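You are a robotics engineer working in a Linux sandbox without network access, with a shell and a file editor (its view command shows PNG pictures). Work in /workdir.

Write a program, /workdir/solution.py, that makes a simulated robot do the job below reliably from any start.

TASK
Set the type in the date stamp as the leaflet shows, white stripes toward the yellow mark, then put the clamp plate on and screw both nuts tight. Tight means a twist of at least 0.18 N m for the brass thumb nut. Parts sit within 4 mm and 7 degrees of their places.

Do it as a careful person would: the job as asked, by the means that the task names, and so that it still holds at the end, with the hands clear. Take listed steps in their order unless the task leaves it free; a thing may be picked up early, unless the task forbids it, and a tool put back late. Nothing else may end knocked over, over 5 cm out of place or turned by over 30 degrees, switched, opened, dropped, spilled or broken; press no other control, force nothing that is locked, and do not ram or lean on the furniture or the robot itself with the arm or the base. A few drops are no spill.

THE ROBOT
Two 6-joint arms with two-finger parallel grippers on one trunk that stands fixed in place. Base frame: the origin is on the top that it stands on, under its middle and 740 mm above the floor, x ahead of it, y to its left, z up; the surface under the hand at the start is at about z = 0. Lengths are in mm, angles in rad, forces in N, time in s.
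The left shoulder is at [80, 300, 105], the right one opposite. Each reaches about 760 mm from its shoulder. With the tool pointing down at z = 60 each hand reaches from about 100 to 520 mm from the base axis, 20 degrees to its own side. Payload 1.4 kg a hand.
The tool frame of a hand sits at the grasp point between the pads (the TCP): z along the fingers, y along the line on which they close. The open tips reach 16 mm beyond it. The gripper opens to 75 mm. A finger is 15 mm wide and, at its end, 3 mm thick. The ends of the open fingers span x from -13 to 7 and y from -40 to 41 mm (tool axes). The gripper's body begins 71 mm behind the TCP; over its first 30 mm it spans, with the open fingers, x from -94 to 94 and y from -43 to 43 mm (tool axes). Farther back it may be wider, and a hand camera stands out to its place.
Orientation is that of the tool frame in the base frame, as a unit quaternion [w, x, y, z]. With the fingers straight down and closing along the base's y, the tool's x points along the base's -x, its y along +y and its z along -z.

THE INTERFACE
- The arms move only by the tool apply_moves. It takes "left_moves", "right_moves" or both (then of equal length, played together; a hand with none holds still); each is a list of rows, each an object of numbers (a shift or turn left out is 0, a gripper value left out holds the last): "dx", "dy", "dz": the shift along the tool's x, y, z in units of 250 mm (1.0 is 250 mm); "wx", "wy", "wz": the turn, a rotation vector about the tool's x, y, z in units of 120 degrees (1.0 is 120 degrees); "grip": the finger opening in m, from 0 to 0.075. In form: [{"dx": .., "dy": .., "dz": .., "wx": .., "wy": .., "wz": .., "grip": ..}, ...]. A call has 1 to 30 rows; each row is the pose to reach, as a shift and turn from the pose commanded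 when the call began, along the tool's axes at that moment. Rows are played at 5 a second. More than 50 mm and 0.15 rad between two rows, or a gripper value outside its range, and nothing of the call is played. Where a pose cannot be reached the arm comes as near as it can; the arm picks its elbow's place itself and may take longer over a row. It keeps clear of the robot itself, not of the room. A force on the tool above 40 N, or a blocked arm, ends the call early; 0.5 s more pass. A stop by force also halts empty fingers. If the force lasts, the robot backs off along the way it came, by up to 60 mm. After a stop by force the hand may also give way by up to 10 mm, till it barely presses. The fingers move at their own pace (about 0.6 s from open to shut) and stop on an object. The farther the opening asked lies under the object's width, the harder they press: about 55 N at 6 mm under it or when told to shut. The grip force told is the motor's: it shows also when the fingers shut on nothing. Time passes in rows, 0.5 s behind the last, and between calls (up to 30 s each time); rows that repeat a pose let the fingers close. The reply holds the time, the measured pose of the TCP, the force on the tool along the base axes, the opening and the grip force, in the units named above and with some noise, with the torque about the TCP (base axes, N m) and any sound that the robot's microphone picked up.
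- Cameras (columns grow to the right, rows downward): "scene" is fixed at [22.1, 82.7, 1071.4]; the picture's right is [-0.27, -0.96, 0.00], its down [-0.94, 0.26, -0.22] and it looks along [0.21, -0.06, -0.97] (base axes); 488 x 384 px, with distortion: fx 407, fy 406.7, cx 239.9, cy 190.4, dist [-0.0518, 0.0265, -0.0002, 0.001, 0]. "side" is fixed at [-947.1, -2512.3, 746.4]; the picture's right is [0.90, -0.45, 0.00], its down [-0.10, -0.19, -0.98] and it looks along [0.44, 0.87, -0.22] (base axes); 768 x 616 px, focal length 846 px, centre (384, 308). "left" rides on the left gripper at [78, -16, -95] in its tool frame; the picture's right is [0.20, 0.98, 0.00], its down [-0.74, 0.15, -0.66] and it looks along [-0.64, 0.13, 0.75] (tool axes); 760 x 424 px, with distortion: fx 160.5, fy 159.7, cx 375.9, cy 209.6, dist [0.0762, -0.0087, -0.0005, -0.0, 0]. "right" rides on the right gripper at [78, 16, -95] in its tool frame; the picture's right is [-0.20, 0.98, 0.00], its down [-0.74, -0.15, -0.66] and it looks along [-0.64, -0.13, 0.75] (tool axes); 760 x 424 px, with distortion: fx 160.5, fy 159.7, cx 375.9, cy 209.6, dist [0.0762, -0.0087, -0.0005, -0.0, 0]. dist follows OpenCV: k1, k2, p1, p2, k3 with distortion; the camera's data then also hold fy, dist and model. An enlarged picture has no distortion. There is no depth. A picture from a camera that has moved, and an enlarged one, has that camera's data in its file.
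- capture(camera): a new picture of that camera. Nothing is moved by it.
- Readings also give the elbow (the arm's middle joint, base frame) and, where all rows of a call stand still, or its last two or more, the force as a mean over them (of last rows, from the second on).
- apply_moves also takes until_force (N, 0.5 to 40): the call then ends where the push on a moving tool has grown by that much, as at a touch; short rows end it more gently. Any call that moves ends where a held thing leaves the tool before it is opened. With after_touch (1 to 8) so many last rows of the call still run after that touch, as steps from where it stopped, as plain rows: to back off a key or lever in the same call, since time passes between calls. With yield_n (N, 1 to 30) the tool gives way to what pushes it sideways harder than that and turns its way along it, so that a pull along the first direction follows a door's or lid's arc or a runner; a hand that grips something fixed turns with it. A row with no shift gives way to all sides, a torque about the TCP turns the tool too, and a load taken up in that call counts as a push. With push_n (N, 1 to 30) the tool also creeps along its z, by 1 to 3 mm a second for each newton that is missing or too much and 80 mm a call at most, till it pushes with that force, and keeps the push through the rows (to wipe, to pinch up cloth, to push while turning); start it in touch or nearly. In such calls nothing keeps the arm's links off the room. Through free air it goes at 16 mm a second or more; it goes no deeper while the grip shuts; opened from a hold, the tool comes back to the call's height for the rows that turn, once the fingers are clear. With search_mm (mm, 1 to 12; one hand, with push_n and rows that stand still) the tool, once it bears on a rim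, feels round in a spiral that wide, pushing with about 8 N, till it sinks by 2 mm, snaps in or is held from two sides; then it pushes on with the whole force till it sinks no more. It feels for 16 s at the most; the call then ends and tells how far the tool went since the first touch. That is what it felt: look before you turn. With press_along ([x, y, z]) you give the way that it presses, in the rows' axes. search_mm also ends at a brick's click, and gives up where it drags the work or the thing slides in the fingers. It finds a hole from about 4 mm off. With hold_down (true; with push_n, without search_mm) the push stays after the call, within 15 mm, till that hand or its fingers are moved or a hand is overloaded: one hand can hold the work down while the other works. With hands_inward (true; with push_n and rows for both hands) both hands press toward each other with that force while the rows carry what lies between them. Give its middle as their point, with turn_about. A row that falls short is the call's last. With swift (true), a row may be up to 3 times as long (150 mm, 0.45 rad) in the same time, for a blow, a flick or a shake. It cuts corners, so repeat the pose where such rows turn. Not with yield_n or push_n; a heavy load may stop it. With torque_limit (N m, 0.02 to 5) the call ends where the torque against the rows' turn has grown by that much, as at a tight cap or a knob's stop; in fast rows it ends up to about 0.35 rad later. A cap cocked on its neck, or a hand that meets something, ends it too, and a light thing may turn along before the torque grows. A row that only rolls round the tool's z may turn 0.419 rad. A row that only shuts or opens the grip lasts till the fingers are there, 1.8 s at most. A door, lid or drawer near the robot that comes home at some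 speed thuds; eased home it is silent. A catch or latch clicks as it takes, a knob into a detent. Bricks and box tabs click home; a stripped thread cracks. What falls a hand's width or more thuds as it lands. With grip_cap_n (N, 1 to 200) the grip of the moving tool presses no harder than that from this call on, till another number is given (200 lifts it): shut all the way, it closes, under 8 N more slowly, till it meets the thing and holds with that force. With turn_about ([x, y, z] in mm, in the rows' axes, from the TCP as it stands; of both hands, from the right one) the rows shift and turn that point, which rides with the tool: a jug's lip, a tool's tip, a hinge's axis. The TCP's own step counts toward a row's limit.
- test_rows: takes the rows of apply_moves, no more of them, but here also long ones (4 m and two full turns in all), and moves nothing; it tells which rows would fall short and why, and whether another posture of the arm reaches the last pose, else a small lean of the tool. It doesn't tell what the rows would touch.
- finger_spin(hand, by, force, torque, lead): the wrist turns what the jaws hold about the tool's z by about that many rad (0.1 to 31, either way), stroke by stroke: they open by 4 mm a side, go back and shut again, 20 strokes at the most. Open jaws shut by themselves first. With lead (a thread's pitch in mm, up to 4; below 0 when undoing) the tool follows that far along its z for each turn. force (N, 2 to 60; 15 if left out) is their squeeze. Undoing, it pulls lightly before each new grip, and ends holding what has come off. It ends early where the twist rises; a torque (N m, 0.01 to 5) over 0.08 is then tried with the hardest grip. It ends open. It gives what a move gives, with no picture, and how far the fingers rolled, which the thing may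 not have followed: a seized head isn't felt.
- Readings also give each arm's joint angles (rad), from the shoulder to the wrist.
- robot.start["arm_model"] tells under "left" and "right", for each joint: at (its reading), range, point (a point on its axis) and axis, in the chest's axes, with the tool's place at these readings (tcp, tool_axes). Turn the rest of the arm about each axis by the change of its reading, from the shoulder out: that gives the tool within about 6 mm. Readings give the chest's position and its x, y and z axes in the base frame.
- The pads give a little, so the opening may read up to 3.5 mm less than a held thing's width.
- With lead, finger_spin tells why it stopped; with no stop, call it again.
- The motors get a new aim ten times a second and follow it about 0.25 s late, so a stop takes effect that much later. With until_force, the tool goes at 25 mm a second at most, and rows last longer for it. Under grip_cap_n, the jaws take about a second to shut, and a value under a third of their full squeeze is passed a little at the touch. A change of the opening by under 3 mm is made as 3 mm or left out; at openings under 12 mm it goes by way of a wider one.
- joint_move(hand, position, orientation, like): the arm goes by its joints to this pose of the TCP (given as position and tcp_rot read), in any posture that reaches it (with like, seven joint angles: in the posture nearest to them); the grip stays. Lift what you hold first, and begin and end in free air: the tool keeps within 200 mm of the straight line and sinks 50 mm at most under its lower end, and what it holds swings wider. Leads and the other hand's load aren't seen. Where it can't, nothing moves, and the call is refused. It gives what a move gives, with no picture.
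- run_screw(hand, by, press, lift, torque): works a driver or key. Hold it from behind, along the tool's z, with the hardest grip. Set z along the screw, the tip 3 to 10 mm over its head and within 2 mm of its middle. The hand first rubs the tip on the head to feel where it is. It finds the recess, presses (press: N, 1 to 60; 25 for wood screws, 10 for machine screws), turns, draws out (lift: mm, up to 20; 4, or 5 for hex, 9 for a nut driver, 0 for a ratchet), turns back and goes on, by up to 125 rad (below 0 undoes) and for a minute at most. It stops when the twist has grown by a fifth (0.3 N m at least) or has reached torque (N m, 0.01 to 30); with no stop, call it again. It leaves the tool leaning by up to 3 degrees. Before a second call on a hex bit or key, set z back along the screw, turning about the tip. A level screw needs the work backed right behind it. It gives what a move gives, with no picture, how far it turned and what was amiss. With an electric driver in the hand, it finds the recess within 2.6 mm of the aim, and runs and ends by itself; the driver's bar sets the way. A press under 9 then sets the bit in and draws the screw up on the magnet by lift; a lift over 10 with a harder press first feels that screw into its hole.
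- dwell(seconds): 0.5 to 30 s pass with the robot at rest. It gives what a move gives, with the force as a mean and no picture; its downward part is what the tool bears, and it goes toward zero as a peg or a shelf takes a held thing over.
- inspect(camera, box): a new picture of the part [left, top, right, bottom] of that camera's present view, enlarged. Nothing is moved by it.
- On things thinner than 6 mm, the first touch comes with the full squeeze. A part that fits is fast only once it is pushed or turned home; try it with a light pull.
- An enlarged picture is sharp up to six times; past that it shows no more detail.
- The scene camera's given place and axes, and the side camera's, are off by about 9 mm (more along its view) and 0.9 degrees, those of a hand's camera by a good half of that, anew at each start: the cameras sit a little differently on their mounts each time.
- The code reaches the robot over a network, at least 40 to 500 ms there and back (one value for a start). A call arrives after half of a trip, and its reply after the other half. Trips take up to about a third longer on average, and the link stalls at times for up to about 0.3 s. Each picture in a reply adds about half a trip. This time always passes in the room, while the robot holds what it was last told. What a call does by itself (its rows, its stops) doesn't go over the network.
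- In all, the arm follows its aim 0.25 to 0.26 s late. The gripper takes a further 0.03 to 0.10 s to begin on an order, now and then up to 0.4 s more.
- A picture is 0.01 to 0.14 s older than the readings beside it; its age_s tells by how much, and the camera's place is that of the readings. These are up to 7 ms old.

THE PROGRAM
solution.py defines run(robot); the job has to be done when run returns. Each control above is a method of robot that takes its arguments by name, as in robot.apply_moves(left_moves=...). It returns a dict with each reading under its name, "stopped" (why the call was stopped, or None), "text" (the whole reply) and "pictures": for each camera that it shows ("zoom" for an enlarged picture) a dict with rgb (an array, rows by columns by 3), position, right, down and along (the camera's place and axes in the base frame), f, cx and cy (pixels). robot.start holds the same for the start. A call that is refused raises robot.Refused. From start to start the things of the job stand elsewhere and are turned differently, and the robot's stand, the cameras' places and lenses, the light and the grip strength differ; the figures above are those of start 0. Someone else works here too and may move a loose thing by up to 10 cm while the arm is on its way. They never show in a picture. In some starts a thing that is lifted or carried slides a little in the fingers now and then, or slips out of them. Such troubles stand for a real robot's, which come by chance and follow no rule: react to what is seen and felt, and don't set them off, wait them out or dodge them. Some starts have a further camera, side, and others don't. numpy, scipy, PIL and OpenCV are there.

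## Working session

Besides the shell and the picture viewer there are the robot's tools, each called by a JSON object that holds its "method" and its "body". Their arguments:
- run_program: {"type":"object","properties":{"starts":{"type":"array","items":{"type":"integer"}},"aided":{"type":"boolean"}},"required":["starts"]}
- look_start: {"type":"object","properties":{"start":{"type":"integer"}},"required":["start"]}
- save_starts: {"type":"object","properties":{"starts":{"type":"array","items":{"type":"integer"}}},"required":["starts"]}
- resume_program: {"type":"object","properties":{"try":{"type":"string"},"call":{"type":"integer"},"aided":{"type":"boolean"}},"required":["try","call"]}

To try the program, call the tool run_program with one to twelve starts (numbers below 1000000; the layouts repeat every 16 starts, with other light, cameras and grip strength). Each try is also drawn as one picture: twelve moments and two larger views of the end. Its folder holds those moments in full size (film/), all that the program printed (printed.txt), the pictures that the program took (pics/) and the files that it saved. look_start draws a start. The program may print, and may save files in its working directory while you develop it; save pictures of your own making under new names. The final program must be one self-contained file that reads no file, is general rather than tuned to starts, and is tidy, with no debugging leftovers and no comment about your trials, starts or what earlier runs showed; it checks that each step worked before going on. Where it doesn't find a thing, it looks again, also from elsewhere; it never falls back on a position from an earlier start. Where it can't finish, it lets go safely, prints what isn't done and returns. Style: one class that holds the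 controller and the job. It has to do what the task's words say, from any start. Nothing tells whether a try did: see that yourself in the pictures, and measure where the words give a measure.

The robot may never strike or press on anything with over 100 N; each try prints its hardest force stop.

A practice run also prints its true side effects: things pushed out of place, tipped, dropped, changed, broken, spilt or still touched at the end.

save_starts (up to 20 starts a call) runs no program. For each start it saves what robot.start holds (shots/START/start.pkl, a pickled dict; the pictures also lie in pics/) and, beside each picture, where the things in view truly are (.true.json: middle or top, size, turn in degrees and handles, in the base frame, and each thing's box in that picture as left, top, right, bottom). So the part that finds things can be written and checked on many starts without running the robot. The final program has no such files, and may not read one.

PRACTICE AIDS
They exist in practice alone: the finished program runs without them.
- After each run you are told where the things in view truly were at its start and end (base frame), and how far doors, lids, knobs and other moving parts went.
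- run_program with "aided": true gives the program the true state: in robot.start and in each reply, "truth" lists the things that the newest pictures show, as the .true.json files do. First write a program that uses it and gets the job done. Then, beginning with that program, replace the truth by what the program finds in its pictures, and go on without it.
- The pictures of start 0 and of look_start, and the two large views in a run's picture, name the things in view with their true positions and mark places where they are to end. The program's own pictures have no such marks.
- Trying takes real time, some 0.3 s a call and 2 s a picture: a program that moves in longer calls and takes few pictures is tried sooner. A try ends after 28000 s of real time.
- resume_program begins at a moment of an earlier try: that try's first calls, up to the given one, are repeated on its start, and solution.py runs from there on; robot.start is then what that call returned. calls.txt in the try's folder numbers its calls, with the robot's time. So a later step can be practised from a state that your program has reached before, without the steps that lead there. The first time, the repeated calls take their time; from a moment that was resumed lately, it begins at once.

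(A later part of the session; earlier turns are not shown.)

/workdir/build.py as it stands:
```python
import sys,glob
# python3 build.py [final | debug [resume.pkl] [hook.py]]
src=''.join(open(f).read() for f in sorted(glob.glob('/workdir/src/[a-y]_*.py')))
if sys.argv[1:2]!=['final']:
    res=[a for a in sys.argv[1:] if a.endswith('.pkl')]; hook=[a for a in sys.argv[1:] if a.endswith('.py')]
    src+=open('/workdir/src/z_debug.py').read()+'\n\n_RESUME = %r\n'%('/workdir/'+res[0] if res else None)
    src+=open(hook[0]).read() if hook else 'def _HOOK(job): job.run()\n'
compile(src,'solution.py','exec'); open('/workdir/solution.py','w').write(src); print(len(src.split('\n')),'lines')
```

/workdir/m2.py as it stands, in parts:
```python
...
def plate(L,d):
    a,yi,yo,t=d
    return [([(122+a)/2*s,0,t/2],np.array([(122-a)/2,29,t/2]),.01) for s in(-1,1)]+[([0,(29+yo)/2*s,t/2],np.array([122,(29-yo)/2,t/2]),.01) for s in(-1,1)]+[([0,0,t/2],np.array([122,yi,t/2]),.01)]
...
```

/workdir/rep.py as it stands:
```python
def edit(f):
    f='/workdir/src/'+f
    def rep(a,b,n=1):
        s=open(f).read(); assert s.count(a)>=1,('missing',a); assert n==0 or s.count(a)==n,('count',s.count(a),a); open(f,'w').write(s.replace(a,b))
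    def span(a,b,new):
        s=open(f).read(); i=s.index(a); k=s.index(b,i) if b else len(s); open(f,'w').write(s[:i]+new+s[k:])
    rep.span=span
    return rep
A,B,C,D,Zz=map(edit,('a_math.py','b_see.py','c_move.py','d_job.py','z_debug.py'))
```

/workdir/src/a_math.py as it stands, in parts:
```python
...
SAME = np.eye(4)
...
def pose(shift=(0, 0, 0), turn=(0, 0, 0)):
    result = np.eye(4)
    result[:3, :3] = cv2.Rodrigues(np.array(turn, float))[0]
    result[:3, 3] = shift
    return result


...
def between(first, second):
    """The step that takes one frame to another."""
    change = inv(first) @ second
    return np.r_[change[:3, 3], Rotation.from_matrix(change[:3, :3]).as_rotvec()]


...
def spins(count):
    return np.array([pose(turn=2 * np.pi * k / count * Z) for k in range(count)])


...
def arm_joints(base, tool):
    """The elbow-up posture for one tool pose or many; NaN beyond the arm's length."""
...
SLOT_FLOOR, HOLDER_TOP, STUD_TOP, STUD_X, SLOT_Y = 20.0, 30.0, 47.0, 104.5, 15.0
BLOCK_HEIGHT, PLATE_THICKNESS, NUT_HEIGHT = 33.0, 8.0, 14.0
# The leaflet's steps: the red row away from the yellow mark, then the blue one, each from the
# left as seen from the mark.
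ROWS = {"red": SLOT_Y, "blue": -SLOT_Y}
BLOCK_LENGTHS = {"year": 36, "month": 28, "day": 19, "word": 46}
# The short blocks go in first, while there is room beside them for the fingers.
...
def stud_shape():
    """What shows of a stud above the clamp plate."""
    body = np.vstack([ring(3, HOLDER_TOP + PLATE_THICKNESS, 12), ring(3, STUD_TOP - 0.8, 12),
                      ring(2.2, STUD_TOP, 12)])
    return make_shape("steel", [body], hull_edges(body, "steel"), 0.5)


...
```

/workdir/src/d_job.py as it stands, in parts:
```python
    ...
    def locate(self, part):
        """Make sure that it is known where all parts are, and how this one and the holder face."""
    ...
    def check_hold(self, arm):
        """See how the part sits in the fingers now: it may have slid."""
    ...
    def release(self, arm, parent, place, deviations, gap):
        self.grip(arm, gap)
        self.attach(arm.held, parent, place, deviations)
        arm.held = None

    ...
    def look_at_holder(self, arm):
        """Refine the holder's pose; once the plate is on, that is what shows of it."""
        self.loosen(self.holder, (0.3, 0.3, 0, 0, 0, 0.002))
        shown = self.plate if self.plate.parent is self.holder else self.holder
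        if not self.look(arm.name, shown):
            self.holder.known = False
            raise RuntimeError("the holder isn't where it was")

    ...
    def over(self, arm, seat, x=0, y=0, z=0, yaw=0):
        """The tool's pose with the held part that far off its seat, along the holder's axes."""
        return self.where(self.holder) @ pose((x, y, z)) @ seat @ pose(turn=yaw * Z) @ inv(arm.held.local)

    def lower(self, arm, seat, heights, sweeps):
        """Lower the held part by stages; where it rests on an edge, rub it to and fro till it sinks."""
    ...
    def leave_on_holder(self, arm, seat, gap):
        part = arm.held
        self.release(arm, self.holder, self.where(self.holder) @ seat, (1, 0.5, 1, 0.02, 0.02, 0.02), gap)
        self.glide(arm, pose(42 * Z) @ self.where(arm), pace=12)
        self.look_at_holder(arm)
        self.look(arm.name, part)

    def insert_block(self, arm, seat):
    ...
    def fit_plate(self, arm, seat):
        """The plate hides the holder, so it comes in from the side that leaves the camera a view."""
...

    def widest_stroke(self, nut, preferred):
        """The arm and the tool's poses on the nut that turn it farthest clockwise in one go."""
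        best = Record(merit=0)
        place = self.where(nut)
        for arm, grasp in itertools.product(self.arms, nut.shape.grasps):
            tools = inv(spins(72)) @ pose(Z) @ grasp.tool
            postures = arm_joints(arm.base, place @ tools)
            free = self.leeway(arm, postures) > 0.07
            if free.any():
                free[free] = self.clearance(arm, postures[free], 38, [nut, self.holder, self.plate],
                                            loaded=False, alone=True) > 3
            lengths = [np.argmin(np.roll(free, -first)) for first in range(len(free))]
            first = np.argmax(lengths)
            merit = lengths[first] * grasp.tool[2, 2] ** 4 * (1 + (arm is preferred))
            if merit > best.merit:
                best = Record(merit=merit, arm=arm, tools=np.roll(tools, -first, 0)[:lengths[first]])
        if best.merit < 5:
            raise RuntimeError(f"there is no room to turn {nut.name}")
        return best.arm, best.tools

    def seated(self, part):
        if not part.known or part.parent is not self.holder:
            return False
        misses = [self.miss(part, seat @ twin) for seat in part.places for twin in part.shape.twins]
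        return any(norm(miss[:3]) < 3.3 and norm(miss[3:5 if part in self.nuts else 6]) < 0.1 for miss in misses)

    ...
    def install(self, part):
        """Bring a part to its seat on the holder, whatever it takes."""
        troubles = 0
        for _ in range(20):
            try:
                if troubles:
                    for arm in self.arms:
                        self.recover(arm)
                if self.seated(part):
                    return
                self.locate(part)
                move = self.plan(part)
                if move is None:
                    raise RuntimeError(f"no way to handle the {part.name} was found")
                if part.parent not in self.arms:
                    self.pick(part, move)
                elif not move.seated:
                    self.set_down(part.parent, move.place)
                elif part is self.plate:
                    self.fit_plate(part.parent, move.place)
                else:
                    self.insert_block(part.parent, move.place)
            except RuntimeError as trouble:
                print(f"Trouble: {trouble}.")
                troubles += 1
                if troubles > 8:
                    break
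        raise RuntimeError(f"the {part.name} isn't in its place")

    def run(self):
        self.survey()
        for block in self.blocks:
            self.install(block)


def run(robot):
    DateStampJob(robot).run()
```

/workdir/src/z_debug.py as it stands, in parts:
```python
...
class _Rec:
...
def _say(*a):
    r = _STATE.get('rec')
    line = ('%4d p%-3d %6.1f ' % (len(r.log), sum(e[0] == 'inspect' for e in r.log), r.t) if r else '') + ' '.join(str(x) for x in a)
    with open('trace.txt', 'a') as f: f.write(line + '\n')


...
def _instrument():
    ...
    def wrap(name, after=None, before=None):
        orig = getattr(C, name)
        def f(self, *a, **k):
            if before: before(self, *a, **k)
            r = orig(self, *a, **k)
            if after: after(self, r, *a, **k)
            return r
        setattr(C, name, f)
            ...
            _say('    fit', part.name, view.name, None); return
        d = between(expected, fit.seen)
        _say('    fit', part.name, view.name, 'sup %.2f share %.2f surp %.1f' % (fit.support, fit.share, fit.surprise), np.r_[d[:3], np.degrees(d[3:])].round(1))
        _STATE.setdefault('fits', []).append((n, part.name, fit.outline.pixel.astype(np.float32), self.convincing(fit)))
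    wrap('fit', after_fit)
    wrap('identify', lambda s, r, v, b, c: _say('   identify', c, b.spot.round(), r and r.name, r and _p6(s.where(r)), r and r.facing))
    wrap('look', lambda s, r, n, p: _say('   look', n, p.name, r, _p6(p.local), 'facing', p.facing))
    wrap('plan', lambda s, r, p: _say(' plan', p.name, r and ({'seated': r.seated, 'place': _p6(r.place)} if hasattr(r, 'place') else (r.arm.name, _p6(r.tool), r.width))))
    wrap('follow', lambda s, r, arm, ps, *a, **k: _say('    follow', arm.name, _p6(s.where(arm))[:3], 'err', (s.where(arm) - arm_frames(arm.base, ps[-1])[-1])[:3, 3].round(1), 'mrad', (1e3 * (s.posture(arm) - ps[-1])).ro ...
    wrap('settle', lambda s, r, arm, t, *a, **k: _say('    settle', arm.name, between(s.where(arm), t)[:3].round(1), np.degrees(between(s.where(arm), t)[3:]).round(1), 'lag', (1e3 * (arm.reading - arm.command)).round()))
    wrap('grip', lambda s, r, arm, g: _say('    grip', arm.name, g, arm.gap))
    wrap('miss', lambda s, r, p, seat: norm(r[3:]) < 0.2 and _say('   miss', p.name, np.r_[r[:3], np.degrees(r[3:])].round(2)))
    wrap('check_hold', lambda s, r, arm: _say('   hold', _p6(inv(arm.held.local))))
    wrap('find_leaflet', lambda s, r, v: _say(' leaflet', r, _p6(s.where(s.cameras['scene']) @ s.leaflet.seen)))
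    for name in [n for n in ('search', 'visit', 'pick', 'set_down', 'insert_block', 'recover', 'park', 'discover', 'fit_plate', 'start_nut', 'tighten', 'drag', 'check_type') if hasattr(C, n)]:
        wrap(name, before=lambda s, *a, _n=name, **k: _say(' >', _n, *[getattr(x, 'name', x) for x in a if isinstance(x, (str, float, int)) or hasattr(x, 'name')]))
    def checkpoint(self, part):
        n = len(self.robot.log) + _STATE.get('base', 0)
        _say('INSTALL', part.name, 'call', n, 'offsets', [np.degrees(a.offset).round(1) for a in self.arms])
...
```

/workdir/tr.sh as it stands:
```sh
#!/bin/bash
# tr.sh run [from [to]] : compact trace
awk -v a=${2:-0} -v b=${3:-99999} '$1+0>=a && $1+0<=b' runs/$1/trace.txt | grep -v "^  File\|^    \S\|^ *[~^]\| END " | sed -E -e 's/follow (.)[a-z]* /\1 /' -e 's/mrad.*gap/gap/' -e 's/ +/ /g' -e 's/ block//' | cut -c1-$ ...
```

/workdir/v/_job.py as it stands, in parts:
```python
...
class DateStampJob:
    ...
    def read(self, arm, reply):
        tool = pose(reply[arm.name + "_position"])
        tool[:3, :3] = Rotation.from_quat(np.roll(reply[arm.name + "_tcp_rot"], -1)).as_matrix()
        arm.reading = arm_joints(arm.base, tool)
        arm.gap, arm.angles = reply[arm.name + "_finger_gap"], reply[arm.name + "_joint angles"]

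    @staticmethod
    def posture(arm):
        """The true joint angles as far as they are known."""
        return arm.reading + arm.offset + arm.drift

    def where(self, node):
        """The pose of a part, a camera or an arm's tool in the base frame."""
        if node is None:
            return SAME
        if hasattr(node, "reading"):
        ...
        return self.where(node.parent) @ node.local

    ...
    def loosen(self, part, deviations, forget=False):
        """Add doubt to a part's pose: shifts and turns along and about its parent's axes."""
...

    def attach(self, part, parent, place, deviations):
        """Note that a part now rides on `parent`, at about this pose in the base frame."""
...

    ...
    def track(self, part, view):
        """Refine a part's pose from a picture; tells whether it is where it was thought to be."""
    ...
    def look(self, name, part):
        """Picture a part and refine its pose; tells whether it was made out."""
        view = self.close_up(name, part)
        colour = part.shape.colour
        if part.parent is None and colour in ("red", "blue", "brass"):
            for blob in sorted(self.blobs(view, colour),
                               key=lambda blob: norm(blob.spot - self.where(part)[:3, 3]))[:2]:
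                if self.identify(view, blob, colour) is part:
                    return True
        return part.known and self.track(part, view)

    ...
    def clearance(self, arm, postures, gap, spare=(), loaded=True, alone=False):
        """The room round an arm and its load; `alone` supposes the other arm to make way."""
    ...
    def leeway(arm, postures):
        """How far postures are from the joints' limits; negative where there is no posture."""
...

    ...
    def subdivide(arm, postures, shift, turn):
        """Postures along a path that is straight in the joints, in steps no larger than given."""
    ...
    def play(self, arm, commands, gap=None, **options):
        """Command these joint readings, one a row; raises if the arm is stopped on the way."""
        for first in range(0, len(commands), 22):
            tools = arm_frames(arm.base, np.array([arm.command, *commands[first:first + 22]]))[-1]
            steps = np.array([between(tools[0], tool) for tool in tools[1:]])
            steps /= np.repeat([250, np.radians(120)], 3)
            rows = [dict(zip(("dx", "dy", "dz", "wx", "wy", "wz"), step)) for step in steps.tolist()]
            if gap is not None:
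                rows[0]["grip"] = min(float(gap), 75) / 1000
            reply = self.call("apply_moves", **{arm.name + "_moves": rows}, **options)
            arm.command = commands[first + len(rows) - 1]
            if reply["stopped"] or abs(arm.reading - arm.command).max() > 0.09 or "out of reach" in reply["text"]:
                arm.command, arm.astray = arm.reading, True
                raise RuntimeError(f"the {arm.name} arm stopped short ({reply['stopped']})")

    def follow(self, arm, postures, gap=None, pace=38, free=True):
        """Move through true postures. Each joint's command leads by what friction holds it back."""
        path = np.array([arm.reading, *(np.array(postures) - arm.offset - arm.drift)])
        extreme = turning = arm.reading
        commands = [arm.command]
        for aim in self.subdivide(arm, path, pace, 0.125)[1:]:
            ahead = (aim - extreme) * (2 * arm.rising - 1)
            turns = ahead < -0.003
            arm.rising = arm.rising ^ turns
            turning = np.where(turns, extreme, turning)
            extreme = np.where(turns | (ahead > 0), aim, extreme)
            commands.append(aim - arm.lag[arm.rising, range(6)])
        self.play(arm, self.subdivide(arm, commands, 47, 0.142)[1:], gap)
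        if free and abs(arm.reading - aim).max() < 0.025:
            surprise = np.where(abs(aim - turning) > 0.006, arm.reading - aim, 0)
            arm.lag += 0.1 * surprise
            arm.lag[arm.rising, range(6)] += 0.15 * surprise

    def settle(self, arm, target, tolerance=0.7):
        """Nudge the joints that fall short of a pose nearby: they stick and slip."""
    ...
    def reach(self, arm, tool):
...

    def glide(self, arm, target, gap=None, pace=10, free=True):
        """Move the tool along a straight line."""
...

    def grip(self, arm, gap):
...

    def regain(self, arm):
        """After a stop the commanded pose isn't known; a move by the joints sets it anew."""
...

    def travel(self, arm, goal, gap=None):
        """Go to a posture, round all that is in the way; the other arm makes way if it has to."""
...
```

```bash
cd /workdir && python3 - <<'E'
from rep import *
A("BLOCK_HEIGHT, PLATE_THICKNESS, NUT_HEIGHT = 33.0, 8.0, 14.0\n","""BLOCK_HEIGHT, PLATE_THICKNESS, NUT_HEIGHT = 33.0, 8.0, 14.0
# A nut takes the thread this high over the plate. The twist (N m) that it is given is twice the
# 0.18 asked, as the torque is reckoned from the motors.
THREAD_LENGTH, THREAD_PITCH, NUT_TWIST = 6.0, 1.0, 0.36
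""")
C('''        arm.gap, arm.angles = reply''','XX',0) if 0 else None
B('''        arm.gap, arm.angles = reply[arm.name + "_finger_gap"], reply[arm.name + "_joint angles"]
''','''        arm.gap, arm.angles = reply[arm.name + "_finger_gap"], reply[arm.name + "_joint angles"]
        arm.twist = reply[arm.name + "_moment"][2]
''')
C('''                arm.command, arm.astray = arm.reading, True
                raise''','''                arm.command, arm.astray = arm.reading, True
                if "torque_limit" in options:
                    return
                raise''')
C("def follow(self, arm, postures, gap=None, pace=38, free=True):","def follow(self, arm, postures, gap=None, pace=38, free=True, **options):")
C("self.subdivide(arm, commands, 47, 0.142)[1:], gap)","self.subdivide(arm, commands, 47, 0.142)[1:], gap, **options)")
D.span("    def widest_stroke(self","    def seated(self",'''    def widest_stroke(self, arms, place, grasps):
        """An arm, and its tool's poses on a nut at this place, that turn it far clockwise in one go."""
        best = Record(merit=0)
        spare = [self.holder, self.plate, *self.nuts]
        for arm, grasp in itertools.product(arms, grasps):
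            tools = inv(spins(52)) @ grasp
            postures = arm_joints(arm.base, np.array([SAME, pose(36 * Z)])[:, None] @ place @ tools)
            free = self.leeway(arm, postures) > 0.07
            if free.any():
                free[free] = self.clearance(arm, postures[free], 38, spare, loaded=False, alone=True) > 3
            lengths = [np.argmin(np.roll(free[0], -first)) for first in range(52)] * free[1]
            first = np.argmax(lengths)
            merit = lengths[first] * grasp[2, 2] ** 8
            if merit > best.merit:
                best = Record(merit=merit, arm=arm, tools=np.roll(tools, -first, 0)[:lengths[first]])
        if best.merit == 0 or len(best.tools) < 6:
            raise RuntimeError("there is no room to turn a nut")
        return best.arm, best.tools

    def turn_nut(self, arm, nut, tools, press):
        """One stroke, with a light push; it ends where the nut is tight, and tells whether it is."""
        place = self.where(nut) if nut.parent is self.holder else self.where(arm) @ inv(tools[0])
        sinking = np.array([pose(-(press + THREAD_PITCH * k / 52) * Z) for k in range(len(tools))])
        postures = self.reach(arm, sinking @ place @ tools)
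        done, easy = 0, True
        while done < len(postures) - 1:
            last = min(done + (14 if easy else 1), len(postures) - 1)
            self.follow(arm, postures[done + 1:last + 1], free=False, **{"torque_limit": 0.25} if easy else {})
            if easy and arm.astray:
                last = max(done + 1, norm(postures - self.posture(arm), axis=1).argmin())
            gain = arm.twist - np.median(nut.idle_twists)
            if gain > NUT_TWIST:
                return True
            done, easy = last, easy and gain < 0.15 and not arm.astray
            if easy:
                nut.idle_twists.append(arm.twist)
        return False

    def start_nut(self, arm, seat):
        """Set a nut on its stud and give it a first turn; a light pull shows that the thread took."""
        nut = arm.held
        place = self.where(self.holder) @ pose(THREAD_LENGTH * Z) @ seat
        tools = self.widest_stroke([arm], place, [inv(nut.local)])[1]
        seat = seat @ tools[0] @ nut.local
        stud = Record(name="stud", parent=self.holder, local=pose(seat[:3, 3] * (1, 1, 0)), state=None,
                      shape=stud_shape())
        self.travel(arm, self.reach(arm, self.over(arm, seat, z=42)))
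        self.look_at_holder(arm)
        self.check_hold(arm)
        self.glide(arm, self.over(arm, seat, z=23), pace=6)
        if not self.look(arm.name, stud):
            raise RuntimeError("the stud isn't where it should be")
        self.glide(arm, self.over(arm, seat, z=13), pace=4)
        self.settle(arm, self.over(arm, seat, z=13), 0.5)
        self.lower(arm, seat, [THREAD_LENGTH - 1], [(0, 3, 0), (3, 0, 0)])
        nut.idle_twists = [0.1]
        self.turn_nut(arm, nut, tools[:27], 1.5)
        low = self.where(arm)
        self.glide(arm, pose(6 * Z) @ low, pace=3, free=False)
        if self.where(arm)[2, 3] > low[2, 3] + 3.5:
            raise RuntimeError(f"{nut.name} didn't take the thread")
        self.glide(arm, low, pace=3, free=False)
        self.leave_on_holder(arm, pose((THREAD_LENGTH - 0.5) * Z) @ seat, 38)

    def look_at_nut(self, arm, nut):
        self.loosen(self.holder, (0.7, 0.7, 0, 0, 0, 0.007))
        self.loosen(nut, (0, 0, 0.4, 0, 0, 0))
        if not self.look(arm.name, nut):
            raise RuntimeError(f"{nut.name} isn't seen on its stud")

    def tighten(self, nut):
        """Turn a nut down stroke by stroke until it bears on the plate with the twist asked."""
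        arm, tools = self.widest_stroke(self.arms, self.where(nut),
                                        [pose(Z) @ grasp.tool for grasp in nut.shape.grasps])
        self.travel(arm, self.reach(arm, pose(36 * Z) @ self.where(nut) @ tools[0]), 38)
        self.look_at_holder(arm)
        self.look_at_nut(arm, nut)
        self.glide(arm, self.where(nut) @ tools[0], pace=6)
        for _ in range(8 * 52 // (len(tools) - 1)):
            self.grip(arm, 0)
            if not 22 < arm.gap < 28:
                raise RuntimeError(f"{nut.name} wasn't gripped as planned")
            tight = self.turn_nut(arm, nut, tools, 0.5)
            self.grip(arm, 38)
            self.regain(arm)
            done = np.argmin([norm(between(self.where(arm), self.where(nut) @ tool)[3:]) for tool in tools])
            nut.local = pose(-THREAD_PITCH * done / 52 * Z) @ nut.local
            if tight:
                break
            self.follow(arm, self.reach(arm, self.where(nut) @ tools[done::-1]))
            self.look_at_nut(arm, nut)
        self.glide(arm, pose(36 * Z) @ self.where(arm), pace=12)
        self.look_at_holder(arm)
        self.look_at_nut(arm, nut)
        if not tight or nut.local[2, 3] > HOLDER_TOP + PLATE_THICKNESS + 2.5:
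            raise RuntimeError(f"{nut.name} doesn't come down tight on the plate")
        self.tight.append(nut)

''')
D('''                if self.seated(part):
                    return
                self.locate(part)
''','''                if part in self.tight if part in self.nuts else self.seated(part):
                    return
                if part in self.nuts and part.parent is self.holder:
                    self.tighten(part)
                    continue
                self.locate(part)
''')
D('''                elif part is self.plate:
                    self.fit_plate(part.parent, move.place)
''','''                elif part is self.plate:
                    self.fit_plate(part.parent, move.place)
                elif part in self.nuts:
                    self.start_nut(part.parent, move.place)
''')
D('''        for block in self.blocks:
            self.install(block)
''','''        for part in self.parts[1:]:
            self.install(part)
''')
D('''        self.release(arm, self.holder, self.where(self.holder) @ seat, (1, 0.5, 1, 0.02, 0.02, 0.02), gap)
        self.glide(arm, pose(42 * Z) @ self.where(arm), pace=12)
        self.look_at_holder(arm)
        self.look(arm.name, part)
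''','''        play = (1, 0.5, 1, 0.02, 0.02, 0.02) if part in self.blocks else (0.4, 0.4, 0.4, 0.002, 0.002, 0.004)
        self.release(arm, self.holder, self.where(self.holder) @ seat, play, gap)
        self.glide(arm, pose(40 * Z) @ self.where(arm), pace=12)
        self.look_at_holder(arm)
        if part is not self.plate:
            self.look(arm.name, part)
''')
B('''        return part.known and self.track(part, view)''','''        return getattr(part, "known", True) and self.track(part, view)''')
Zz("    wrap('grip',","    wrap('turn_nut', lambda s, r, arm, nut, t, p: _say('   TURN', r, len(t), 'twist', arm.twist, nut.idle_twists[-3:], 'z', nut.local[2, 3].round(1)))\n    wrap('grip',")
Zz("s.robot.log[-1][2].get(arm.name + '_contact_force')))","s.robot.log[-1][2].get(arm.name + '_contact_force'), 'M', arm.twist))")
E
cat > hooks/h8.py <<'E'
def _HOOK(job):
    self=job; part=self.plate
    for a in self.arms: a.twist=0
    self.attach(part,self.holder,self.where(self.holder)@min((part.places[0]@t for t in part.shape.twins),key=lambda s:norm(between(s,part.local)[3:])),(0.4,0.4,0.4,0.002,0.002,0.004))
    self.covariance[self.holder.state,self.holder.state]+=np.diag([1,1,4,1e-4,1e-4,1e-4])
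    self.look_at_holder(self.arms[1])
    job.run()
E
python3 build.py debug runs/018_start0/ck_431.pkl hooks/h8.py
```

```text
1753 lines
```

{"method": "resume_program", "body": {"try": "018_start0", "call": 431}}

```text
start 0: the program ran to its end; ended at 552 s after 14 calls; force stops 0; side effects: stamp nut0 is still touched; picture: runs/024_start0/film.png
truly, at the start (base frame, mm): type holder middle [228.0, -118.0, 24.0], turned 6.0 degrees; red word block middle [346.0, 195.0, 17.0], turned -168.0 degrees; red day block middle [154.0, -296.0, 17.0], turned -116.0 degrees; red month block middle [467.0, 222.0, 17.0], turned -11.0 degrees; red year block middle [442.0, -394.0, 17.0], turned 132.0 degrees; blue word block middle [388.0, -358.0, 17.0], turned 81.0 degrees; blue day block middle [137.0, -32.0, 17.0], turned 34.0 degrees; blue month block middle [208.0, -363.0, 17.0], turned -119.0 degrees; blue year block middle [339.0, 28.0, 17.0], turned -135.0 degrees; clamp plate middle [427.0, -133.0, 4.0], turned -85.0 degrees; brass thumb nut middle [239.0, -22.0, 7.0], turned 37.0 degrees; brass thumb nut middle [299.0, -377.0, 7.0], turned 62.0 degrees; date stamp leaflet middle [603.0, -245.0, 133.0], turned -89.0 degrees
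truly, at the end (base frame, mm): type holder middle [228.0, -118.0, 24.0], turned 6.0 degrees; red word block middle [267.0, -99.0, 37.0], turned 6.0 degrees; red day block middle [235.0, -102.0, 37.0], turned 6.0 degrees; red month block middle [212.0, -105.0, 37.0], turned 6.0 degrees; red year block middle [180.0, -108.0, 37.0], turned 6.0 degrees; blue word block middle [270.0, -129.0, 37.0], turned 6.0 degrees; blue day block middle [238.0, -132.0, 37.0], turned 6.0 degrees; blue month block middle [215.0, -135.0, 37.0], turned 6.0 degrees; blue year block middle [183.0, -138.0, 37.0], turned 6.0 degrees; clamp plate middle [229.0, -118.0, 34.0], turned -175.0 degrees; brass thumb nut middle [123.0, -128.0, 66.0], turned 83.0 degrees; brass thumb nut middle [299.0, -377.0, 7.0], turned 62.0 degrees
", line 1681, in f
    r = orig(self, *a, **k)
  File "solution.py", line 1528, in start_nut
    if not self.look(arm.name, stud):
           ~~~~~~~~~^^^^^^^^^^^^^^^^
  File "solution.py", line 1682, in f
    if after: after(self, r, *a, **k)
              ~~~~~^^^^^^^^^^^^^^^^^^
  File "solution.py", line 1694, in <lambda>
    wrap('look', lambda s, r, n, p: _say('   look', n, p.name, r, _p6(p.local), 'facing', p.facing))
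                                                                                          ^^^^^^^^
AttributeError: 'types.SimpleNamespace' object has no attribute 'facing'

sim 552 s, wall 25 s, 14 calls
```

```bash
cd /workdir && W=170 ./tr.sh 024_start0 | grep -v "INSTALL.*\(red\|blue\)\| grip right\|miss " | head -150
```

```text
 1 p1 0.0 fit clamp plate right sup 0.93 share 0.54 surp 1.5 [-0.6 -0.6 1.7 -0.2 -0.3 -0.3]
 1 p1 0.0 look right clamp plate True [ 0. 0.1 30.1 0. -0. 180. ] facing 0
 1 p1 0.0 INSTALL clamp plate call 432 offsets [array([ 2.2, 0.5, -0.2, 4. , 1.3, -1.3]), array([ 2.3, -0.3, -0.2, -1.4, -0.8, -0.5])]
 1 p1 0.0 INSTALL nut 1 call 432 offsets [array([ 2.2, 0.5, -0.2, 4. , 1.3, -1.3]), array([ 2.3, -0.3, -0.2, -1.4, -0.8, -0.5])]
 1 p1 0.0 plan nut 1 ('right', array([ 0. , -0. , 19. , -173.9, 46.6, 0. ]), 26)
 1 p1 0.0 > pick nut 1
 2 p1 539.4 r [234.2 -13.8 61.5] err [-2.3 2.5 0.1] gap 42.6 F [2.1, 1.6, 1.8] M 0.07
 3 p2 539.4 fit nut 1 right sup 0.85 share 1.00 surp 0.4 [-1.2 -1.6 3. -0.1 -0. 0. ]
 3 p2 539.4 fit nut 1 right sup 0.44 share 1.00 surp 1.7 [2.3 0.1 3. 0.5 0.2 0. ]
 3 p2 539.4 identify brass [235. -16. 12.] nut 1 [236.4 -16.4 0.5 0. 0.1 -0. ] 0
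 3 p2 539.4 look right nut 1 True [236.4 -16.4 0.5 0. 0.1 -0. ] facing 0
 4 p2 541.3 r [234.6 -14.6 28.4] err [-1.8 1.8 -0.1] gap 42.6 F [1.7, 0.1, 2.1] M 0.0
 5 p2 542.5 r [236.3 -14.9 20.3] err [-0. 1.4 0.8] gap 42.6 F [-1.0, 1.5, 1.5] M -0.03
 7 p2 544.9 r [236.7 -16.6 26.5] err [ 0.3 -0.3 -1. ] gap 24.4 F [-0.4, -0.8, -2.9] M 0.0
 8 p2 546.3 r [236.8 -15.5 60.6] err [ 0.4 0.9 -0.9] gap 24.4 F [0.0, -0.8, -2.7] M 0.02
 9 p3 546.3 fit nut 1 right sup 1.00 share 0.60 surp 0.6 [ 1. -0.5 -0.4 -0. 0. 0. ]
 9 p3 546.3 hold [ -1.6 0.8 19.5 173.9 -46.6 0.2]
 9 p3 546.3 plan nut 1 {'seated': np.True_, 'place': array([-104.5, 0. , 38. , 0. , 0. , -45. ])}
 9 p3 546.3 > start_nut right
 10 p3 549.0 r [ 125.4 -125.6 102. ] err [ 0.6 0.4 -0.3] gap 24.4 F [0.9, 2.0, 1.5] M -0.02
 11 p4 549.0 fit clamp plate right sup 0.82 share 0.28 surp 1.2 [ 0.6 0.4 -2. 0.2 0. 0.1]
 11 p4 549.0 look right clamp plate True [ 0. 0.1 30. 0. -0. 180. ] facing 0
 12 p5 549.0 fit nut 1 right sup 0.99 share 0.60 surp 0.0 [ 0.1 -0. 0.1 -0. -0. -0. ]
 12 p5 549.0 hold [ -1.7 0.9 19.4 173.9 -46.6 0.2]
 13 p5 551.5 r [ 123.7 -125.8 80.2] err [-0.9 0.1 -2.4] gap 24.4 F [1.9, 1.0, 1.8] M 0.07
 14 p6 551.5 fit stud right sup 0.71 share 1.00 surp 0.6 [ 0.8 0. -0.3 0.1 -0.1 -0. ]
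 14 p6 551.5 Traceback (most recent call last):
AttributeError: 'types.SimpleNamespace' object has no attribute 'facing'

 14 p6 551.5 PRINT ", line 1681, in f
AttributeError: 'types.SimpleNamespace' object has no attribute 'facing'
```

```bash
cd /workdir && python3 - <<'E'
from rep import *
B('''        return getattr(part, "known", True) and self.track(part, view)''','''        return part.known and self.track(part, view)''')
B('''        if part.state is None:
            return np.zeros(len(points), bool)
        eye''','''        if part.name == "fingertips":
            return np.zeros(len(points), bool)
        eye''')
B('''            if other.known and other is not part:
                to_other''','''            if other.known and other is not (self.holder if part.name == "stud" else part):
                to_other''')
D('''        stud = Record(name="stud", parent=self.holder, local=pose(seat[:3, 3] * (1, 1, 0)), state=None,
                      shape=stud_shape())''','''        stud = Record(name="stud", parent=self.holder, local=pose(seat[:3, 3] * (1, 1, 0)), state=None,
                      known=True, shape=stud_shape())''')
D("self.over(arm, seat, z=23), pace=6)","self.over(arm, seat, z=26), pace=6)")
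Zz("'facing', p.facing))","'facing', getattr(p, 'facing', 0)))")
E
python3 build.py debug runs/018_start0/ck_431.pkl hooks/h8.py
```

```text
1753 lines
```

{"method": "resume_program", "body": {"try": "018_start0", "call": 431}}

```text
start 0: the program ran to its end; ended at 1031 s after 219 calls; force stops 0; side effects: none; picture: runs/025_start0/film.png
truly, at the start (base frame, mm): type holder middle [228.0, -118.0, 24.0], turned 6.0 degrees; red word block middle [346.0, 195.0, 17.0], turned -168.0 degrees; red day block middle [154.0, -296.0, 17.0], turned -116.0 degrees; red month block middle [467.0, 222.0, 17.0], turned -11.0 degrees; red year block middle [442.0, -394.0, 17.0], turned 132.0 degrees; blue word block middle [388.0, -358.0, 17.0], turned 81.0 degrees; blue day block middle [137.0, -32.0, 17.0], turned 34.0 degrees; blue month block middle [208.0, -363.0, 17.0], turned -119.0 degrees; blue year block middle [339.0, 28.0, 17.0], turned -135.0 degrees; clamp plate middle [427.0, -133.0, 4.0], turned -85.0 degrees; brass thumb nut middle [239.0, -22.0, 7.0], turned 37.0 degrees; brass thumb nut middle [299.0, -377.0, 7.0], turned 62.0 degrees; date stamp leaflet middle [603.0, -245.0, 133.0], turned -89.0 degrees
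truly, at the end (base frame, mm): type holder middle [228.0, -118.0, 24.0], turned 6.0 degrees; red word block middle [267.0, -100.0, 37.0], turned 6.0 degrees; red day block middle [235.0, -103.0, 37.0], turned 6.0 degrees; red month block middle [212.0, -105.0, 37.0], turned 6.0 degrees; red year block middle [180.0, -108.0, 37.0], turned 6.0 degrees; blue word block middle [270.0, -129.0, 37.0], turned 6.0 degrees; blue day block middle [238.0, -132.0, 37.0], turned 6.0 degrees; blue month block middle [215.0, -135.0, 37.0], turned 6.0 degrees; blue year block middle [183.0, -138.0, 37.0], turned 6.0 degrees; clamp plate middle [229.0, -118.0, 34.0], turned -175.0 degrees; brass thumb nut middle [125.0, -128.0, 45.0], turned 48.0 degrees; brass thumb nut middle [332.0, -108.0, 45.0], turned -86.0 degrees; date stamp leaflet middle [603.0, -245.0, 133.0], turned -89.0 degrees
Trouble: the stud isn't where it should be.
sim 1030 s, wall 761 s, 219 calls
```

```bash
cd /workdir && W=130 ./tr.sh 025_start0 13 | grep -v "INSTALL.*\(red\|blue\)\| grip right\|look right nut" | head -130
```

```text
 13 p5 551.5 r [ 124.5 -126. 82.7] err [-0.6 -0.4 -2.6] gap 24.4 F [0.9, -1.7, 0.4] M 0.02
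 14 p6 551.5 fit stud right sup 1.00 share 0.23 surp 0.1 [ 0.3 -0.4 0. 0. -0. -0. ]
 14 p6 551.5 look right stud True [-104.5 0. 0. 0. 0. 0. ] facing 0
 15 p6 553.3 r [ 124.6 -126.3 72.3] err [-0.5 -0.5 -0. ] gap 24.4 F [0.5, 2.9, 2.0] M 0.05
 18 p6 556.3 settle right [ 0. -0.1 -0.1] [ 0.2 0. -0.3] lag [ 1. 16. 6. -3. 12. 2.]
 19 p6 557.7 r [ 124.7 -125.4 65.5] err [-0.4 0.4 1.2] gap 24.4 F [0.6, 0.1, 2.8] M -0.02
 19 p6 557.7 miss nut 1 [-0.26 0.62 6.24 0.57 -0.13 -0.05]
 20 p6 562.0 r [ 126.7 -122.5 65. ] err [0.9 0.9 1.3] gap 24.4 F [-0.6, -1.2, -0.8] M 0.11
 21 p6 565.5 r [ 129.1 -125.2 64.4] err [ 1.5 -0.8 0.9] gap 24.4 F [1.4, 3.4, 2.6] M 0.08
 21 p6 565.5 TURN False 27 twist 0.08 [0.1, 0.11, 0.08] z 19.1
 22 p6 566.8 r [ 128.7 -125.7 65. ] err [-0.5 -0.5 -5.4] gap 24.4 F [-0.2, -0.2, -9.0] M 0.04
 23 p6 567.8 r [ 129.1 -124.5 64.4] err [-0. 0.7 0. ] gap 24.4 F [1.7, 1.7, -1.0] M 0.02
 25 p6 570.4 r [ 129.9 -123.3 106.7] err [-0.1 0. 0.3] gap 38.4 F [-0.4, -0.8, -2.4] M 0.02
 26 p7 570.4 fit clamp plate right sup 0.92 share 0.48 surp 1.6 [ 0.3 0.5 -1.6 -0.1 0.1 -0.1]
 26 p7 570.4 look right clamp plate True [ 0. 0.1 30. -0. -0. 179.9] facing 0
 27 p8 570.4 fit nut 1 right sup 0.83 share 1.00 surp 1.0 [-0.1 -0.3 0.7 0.1 -0. 0. ]
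 27 p8 570.4 > tighten nut 1
 29 p8 578.0 r [ 125.8 -126.4 102.3] err [-0.7 -0.6 0.6] gap 38.4 F [1.3, 1.6, 1.0] M -0.01
 30 p9 578.0 fit clamp plate right sup 1.00 share 0.28 surp 0.7 [ 1.3 0.4 -0.5 0.1 -0.1 0.1]
 30 p9 578.0 look right clamp plate True [ -0.1 0.2 29.8 -0. -0. 179.9] facing 0
 31 p10 578.0 fit nut 1 right sup 0.88 share 1.00 surp 0.3 [ 0.1 -0.4 -0.3 -0. -0. 0.1]
 32 p10 580.9 r [ 124.6 -125. 64.4] err [-1.9 1.2 -1.1] gap 38.4 F [-0.5, 0.7, 2.1] M -0.05
 34 p10 588.7 r [ 127.3 -122.7 64.1] err [ 0.8 3.5 -0.6] gap 24.1 F [-0.6, -2.2, -3.2] M 0.07
 35 p10 592.5 r [ 129.4 -126.3 63.4] err [ 2.9 -0. -1. ] gap 24.1 F [2.8, 0.5, 0.1] M 0.12
 36 p10 594.9 r [ 128. -128. 63.1] err [ 1.5 -1.8 -1.2] gap 24.1 F [5.2, 2.9, 0.1] M 0.13
 36 p10 594.9 TURN False 36 twist 0.13 [0.07, 0.12, 0.13] z 43.6
 39 p10 604.9 r [ 125.1 -126.4 65.2] err [-1.4 -0.2 0.4] gap 38.1 F [0.8, 3.2, 1.9] M -0.06
 40 p11 604.9 fit nut 1 right sup 0.85 share 1.00 surp 0.1 [ 0.5 0.1 0.1 -0. -0.1 -0.1]
 42 p11 611.9 r [ 127.5 -123. 64.5] err [0.9 3. 0.5] gap 24.1 F [-2.3, -2.5, -2.4] M 0.08
 43 p11 615.7 r [ 130.1 -126.5 63.8] err [ 3.5 -0.5 0. ] gap 24.1 F [2.4, 2.7, 0.7] M 0.09
 44 p11 618.1 r [ 127.9 -128.4 63.6] err [ 1.3 -2.5 -0. ] gap 24.1 F [2.5, 2.3, 1.0] M 0.06
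 44 p11 618.1 TURN False 36 twist 0.06 [0.08, 0.09, 0.06] z 42.9
 47 p11 628.1 r [ 125.3 -125.4 64.4] err [-1.3 0.6 0.3] gap 38.1 F [-0.4, 3.3, 2.0] M -0.04
 48 p12 628.1 fit nut 1 right sup 0.81 share 1.00 surp 0.1 [-0.2 -0.3 0.1 -0. -0. 0.1]
 50 p12 634.9 r [ 127.4 -123.5 63.9] err [0.9 2.8 0.6] gap 24.4 F [-1.7, -2.6, -1.5] M 0.08
 51 p12 638.7 r [ 129. -126.2 63.2] err [2.4 0.1 0.2] gap 24.4 F [3.7, 2.9, 2.8] M 0.09
 52 p12 640.9 r [ 127.2 -127.9 63. ] err [ 0.6 -1.6 0.1] gap 24.4 F [4.6, 2.2, 3.0] M 0.07
 52 p12 640.9 TURN False 36 twist 0.07 [0.08, 0.09, 0.07] z 42.2
 55 p12 650.9 r [ 125.7 -126.5 64.3] err [-0.8 -0.2 0.8] gap 38.4 F [-0.4, 2.5, 0.9] M -0.07
 56 p13 650.9 fit nut 1 right sup 0.85 share 1.00 surp 0.4 [ 0.6 0.1 -0.1 -0. -0.1 -0.1]
 58 p13 658.4 r [ 127.4 -123.8 63.7] err [0.6 2.1 1.1] gap 24.4 F [-1.9, -2.4, -0.3] M 0.08
 59 p13 662.2 r [ 129.2 -126. 63. ] err [ 2.4 -0.1 0.7] gap 24.4 F [1.4, 3.8, 2.0] M 0.08
 60 p13 664.4 r [ 127.2 -127.7 62.7] err [ 0.4 -1.8 0.5] gap 24.4 F [2.1, 2.8, 1.1] M 0.09
 60 p13 664.4 TURN False 36 twist 0.09 [0.08, 0.08, 0.09] z 41.5
 63 p13 674.4 r [ 126.2 -125.9 63.9] err [-0.6 0. 1.2] gap 38.4 F [-0.5, -0.8, -0.1] M -0.12
 64 p14 674.4 fit nut 1 right sup 0.80 share 1.00 surp 0.2 [-0.3 0. 0.1 -0. -0.1 0.1]
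 66 p14 682.0 r [ 127. -124.4 63.3] err [0.5 1.8 1.4] gap 24.6 F [-1.0, -0.2, 2.3] M 0.1
 67 p14 685.6 r [ 128.3 -126.2 62.8] err [ 1.8 -0. 1.2] gap 24.4 F [0.3, 4.2, 0.7] M 0.11
 68 p14 687.8 r [ 126.8 -126.8 62.4] err [ 0.3 -0.6 0.9] gap 24.4 F [3.8, 0.4, 3.0] M 0.1
 68 p14 687.8 TURN False 36 twist 0.1 [0.1, 0.11, 0.1] z 40.8
 71 p14 697.8 r [ 126. -126.5 61.2] err [-0.5 -0.3 -0.8] gap 37.5 F [0.2, 1.0, 0.2] M -0.05
 72 p15 697.8 fit nut 1 right sup 0.83 share 1.00 surp 0.0 [ 0.1 0. 0.1 -0. -0. -0. ]
 74 p15 704.3 r [ 126.9 -124.6 61.1] err [ 0.4 1.6 -0.1] gap 24.6 F [-1.6, -3.7, -1.7] M 0.1
 75 p15 708.1 r [ 128.2 -126.6 60.3] err [ 1.7 -0.4 -0.7] gap 24.6 F [2.5, 1.4, -0.2] M 0.07
 76 p15 710.3 r [ 126.5 -127.2 60.2] err [ 0. -1. -0.7] gap 24.6 F [2.3, 1.3, 0.1] M 0.05
 76 p15 710.3 TURN False 36 twist 0.05 [0.1, 0.07, 0.05] z 40.2
 79 p15 720.3 r [ 127.1 -125.5 61.2] err [ 0.6 0.6 -0.2] gap 37.5 F [0.6, 3.3, 0.7] M 0.0
 80 p16 720.3 fit nut 1 right sup 0.80 share 1.00 surp 0.1 [-0.1 -0.1 -0.2 -0. 0. 0. ]
 82 p16 727.3 r [ 126.8 -125.2 61.2] err [0.3 1. 0.7] gap 24.6 F [-0.8, -2.2, 0.4] M 0.09
 83 p16 731.1 r [ 126.9 -126.4 61. ] err [ 0.3 -0.1 0.8] gap 24.6 F [0.1, 2.2, -1.9] M 0.1
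 84 p16 733.3 r [ 126.2 -126.2 60.3] err [-0.3 0.1 0.2] gap 24.6 F [1.9, 2.0, 0.8] M 0.07
 84 p16 733.3 TURN False 36 twist 0.07 [0.09, 0.1, 0.07] z 39.4
 87 p16 743.3 r [ 126.6 -125.4 61. ] err [0.1 0.8 0.4] gap 37.8 F [-2.3, 1.8, -0.4] M -0.08
 88 p17 743.3 fit nut 1 right sup 0.88 share 1.00 surp 0.0 [-0.1 0.1 -0.1 -0. 0. -0. ]
 90 p17 749.8 r [ 127.1 -124.6 61. ] err [0.7 1.5 1.3] gap 24.9 F [-1.2, 1.8, 1.3] M 0.03
 91 p17 753.5 r [ 127.6 -126. 60.1] err [1.2 0.2 0.6] gap 24.9 F [1.9, 4.4, 2.3] M 0.09
 92 p17 755.7 r [ 126.4 -126.4 59.9] err [-0. -0.2 0.5] gap 24.9 F [0.0, 1.6, 0.0] M 0.11
 92 p17 755.7 TURN False 36 twist 0.11 [0.03, 0.09, 0.11] z 38.7
 95 p17 765.7 r [ 126.7 -126.3 59.7] err [ 0.3 -0.1 -0.1] gap 37.8 F [-0.7, 1.9, 0.7] M -0.05
 96 p18 765.7 fit nut 1 right sup 0.92 share 1.00 surp 0.0 [ 0.1 0.1 0. -0. -0. -0. ]
 98 p18 771.8 REPLY apply_moves ['stopped in row 11 (right hand): the torque grew by the amount asked; the commanded pose is now t
 98 p18 771.8 r [ 126.2 -124.6 59.8] err [-0.2 1.4 0.7] gap 24.9 F [0.3, 0.2, -0.1] M -0.06
 99 p18 773.0 r [ 126.8 -124.4 59.7] err [0.4 1.7 0.6] gap 24.9 F [-4.2, -2.1, -1.3] M 0.42
 100 p18 774.2 r [ 126.9 -124.5 59.7] err [0.6 1.6 0.6] gap 24.9 F [-1.6, -4.1, -1.1] M 0.59
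 100 p18 774.2 TURN True 36 twist 0.59 [0.03, 0.09, 0.11] z 38.0
 103 p18 777.8 r [ 126.2 -126.6 94.5] err [ 0.1 -0.9 -1.2] gap 37.8 F [-0.5, -1.3, -2.1] M 0.05
 104 p19 777.8 fit clamp plate right sup 0.97 share 0.24 surp 0.2 [ 0.3 0. -0.2 -0.1 -0.1 -0.3]
 104 p19 777.8 look right clamp plate True [ -0.1 0.2 29.9 0. -0. 179.9] facing 0
 105 p20 777.8 fit nut 1 right sup 0.85 share 1.00 surp 0.2 [-0.2 -0.1 0.5 0. -0. 0.1]
 105 p20 777.8 INSTALL nut 2 call 536 offsets [array([ 2.2, 0.5, -0.2, 4. , 1.3, -1.3]), array([ 2.3, -0.2, -0.3, -1.3, -0.8, -0.5
 105 p20 777.8 plan nut 2 ('right', array([ 0. , 0. , 19. , 127.3, 127.3, -0. ]), 26)
 105 p20 777.8 > pick nut 2
 107 p20 786.3 r [ 307.5 -374. 60.5] err [-1.6 -3.4 -0.8] gap 41.7 F [0.5, -0.8, 2.1] M 0.06
 108 p21 786.3 fit nut 2 right sup 0.80 share 1.00 surp 0.1 [ 0.2 -0.6 0.6 0.1 -0.1 0. ]
 108 p21 786.3 fit nut 2 right sup 0.38 share 1.00 surp 3.0 [ 4.1 0.1 3.7 -4. 0.1 0. ]
 108 p21 786.3 identify brass [ 308. -368. 12.] nut 2 [ 309. -370.4 0.3 0.1 0. -0. ] 0
 109 p21 788.2 r [ 307.3 -371.8 28.5] err [-1.7 -1.3 0.1] gap 41.7 F [-0.4, -0.4, 1.3] M 0.02
 110 p21 789.4 r [ 308.1 -371. 18.4] err [-1. -0.5 -0.9] gap 41.7 F [0.6, -0.1, 1.3] M -0.04
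 112 p21 791.8 r [ 308.7 -371. 25. ] err [-0.3 -0.5 -2.3] gap 24.6 F [-0.2, -0.3, -2.4] M 0.02
 113 p21 793.2 r [ 308.3 -370.4 59.3] err [-0.8 0.1 -2.1] gap 24.6 F [-0.8, 0.8, -3.5] M 0.01
 114 p22 793.2 fit nut 2 right sup 0.97 share 0.60 surp 0.5 [-0.1 0.8 -0.5 -0.7 -0.1 0. ]
 114 p22 793.2 hold [ 0.1 -1.2 18.2 -127.1 -126.7 -0.6]
 114 p22 793.2 plan nut 2 {'seated': np.True_, 'place': array([104.5, 0. , 38. , 0. , 0. , 15. ])}
 114 p22 793.2 > start_nut right
 116 p22 802.1 r [331.9 -99.4 99.5] err [-0.6 -1.2 0.2] gap 24.6 F [-3.6, -2.5, -2.4] M -0.04
 117 p23 802.1 fit clamp plate right sup 0.69 share 0.18 surp 1.4 [ 1.5 0.1 -1.2 0.4 -0.4 0.4]
 117 p23 802.1 look right clamp plate True [ -0.1 0.2 29.9 0. 0. 179.9] facing 0
 118 p24 802.1 fit nut 2 right sup 0.95 share 0.60 surp 0.0 [-0. -0. -0.1 0. 0. -0. ]
 118 p24 802.1 hold [ 0.1 -1.2 18.2 -127.1 -126.8 -0.6]
 119 p24 804.6 r [333.2 -98.4 84.4] err [ 1. -1.2 1.2] gap 24.6 F [0.5, -0.7, 1.0] M -0.01
 120 p25 804.6 fit stud right None
 120 p25 804.6 look right stud False [104.5 0. 0. 0. 0. 0. ] facing 0
 120 p25 804.6 PRINT Trouble: the stud isn't where it should be.
 120 p25 804.6 > recover left
 120 p25 804.6 > recover right
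 121 p25 806.0 r [ 331.6 -100.2 84.2] err [-1. -1.6 -0.8] gap 24.6 F [-2.3, -0.8, -3.8] M 0.03
 121 p25 806.0 plan nut 2 {'seated': np.True_, 'place': array([104.5, 0. , 38. , 0. , 0. , 15. ])}
 121 p25 806.0 > start_nut right
 122 p25 807.1 r [332.9 -98.6 97.9] err [ 0.7 -1.4 -1.3] gap 24.6 F [0.2, -1.7, -4.1] M 0.02
 123 p26 807.1 fit clamp plate right sup 0.66 share 0.44 surp 3.3 [-0.2 0. 1.2 -0.2 0.3 -0.7]
 123 p26 807.1 look right clamp plate True [ -0.1 0.2 29.9 0. 0. 179.9] facing 0
 124 p27 807.1 fit nut 2 right sup 0.95 share 0.60 surp 0.0 [-0. -0.1 -0.1 -0. 0. -0. ]
 124 p27 807.1 hold [ 0.1 -1.2 18.3 -127.1 -126.7 -0.7]
 125 p27 809.4 r [332.7 -98. 85.2] err [0.7 0.1 1.8] gap 24.6 F [3.5, 1.0, 0.3] M 0.05
 126 p28 809.4 fit stud right sup 0.97 share 0.35 surp 0.0 [ 0.2 -0.1 0.1 -0. -0. -0. ]
 126 p28 809.4 look right stud True [104.5 0. 0. 0. 0. 0. ] facing 0
 127 p28 811.4 r [332.4 -99.1 69.8] err [ 0.3 -1. -0.6] gap 24.6 F [0.0, 0.2, 0.8] M 0.01
 131 p28 815.4 settle right [ 1. -1.3 -0.7] [0.3 0.1 0.1] lag [-4. 13. 12. -5. 10. -6.]
 132 p28 816.8 r [332. -97.7 64.7] err [-0.1 0.4 2.3] gap 24.6 F [1.1, 1.0, 4.2] M 0.05
 132 p28 816.8 miss nut 2 [-0.05 0.39 7.3 0.01 0.08 -0.25]
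 133 p28 819.5 r [332.3 -97.8 62.7] err [0.3 0.3 0.3] gap 24.6 F [1.6, 3.5, 0.5] M -0.11
 133 p28 819.5 miss nut 2 [ 0.25 0.3 5.3 0.14 0.15 -0.13]
 134 p28 823.1 r [334. -97. 62.2] err [0. 0.1 1.3] gap 24.6 F [-4.4, -1.5, -1.7] M 0.05
 135 p28 826.4 r [335. -99.3 62. ] err [ 0.5 -0.6 1.4] gap 24.6 F [3.2, 2.2, 0.9] M 0.1
 135 p28 826.4 TURN False 27 twist 0.1 [0.1, 0.05, 0.1] z 18.3
 136 p28 827.7 r [ 334.2 -100.1 62.5] err [-0.9 -0.8 -5.5] gap 24.6 F [-3.7, -0.9, -6.8] M 0.07
 137 p28 828.7 r [335.3 -99.4 61.8] err [ 0.3 -0.1 -0.2] gap 24.6 F [-2.9, -0.9, -3.0] M 0.02
 139 p28 831.5 r [ 337.2 -100.2 101.1] err [ 0.3 -0.9 -0.8] gap 37.5 F [-0.3, 0.3, -2.2] M -0.01
 140 p29 831.5 fit clamp plate right sup 0.87 share 0.15 surp 1.0 [-0.9 1.9 -0.7 0.1 -0.1 -0.2]
 140 p29 831.5 look right clamp plate True [ -0.1 0.2 29.9 0. -0. 179.9] facing 0
```

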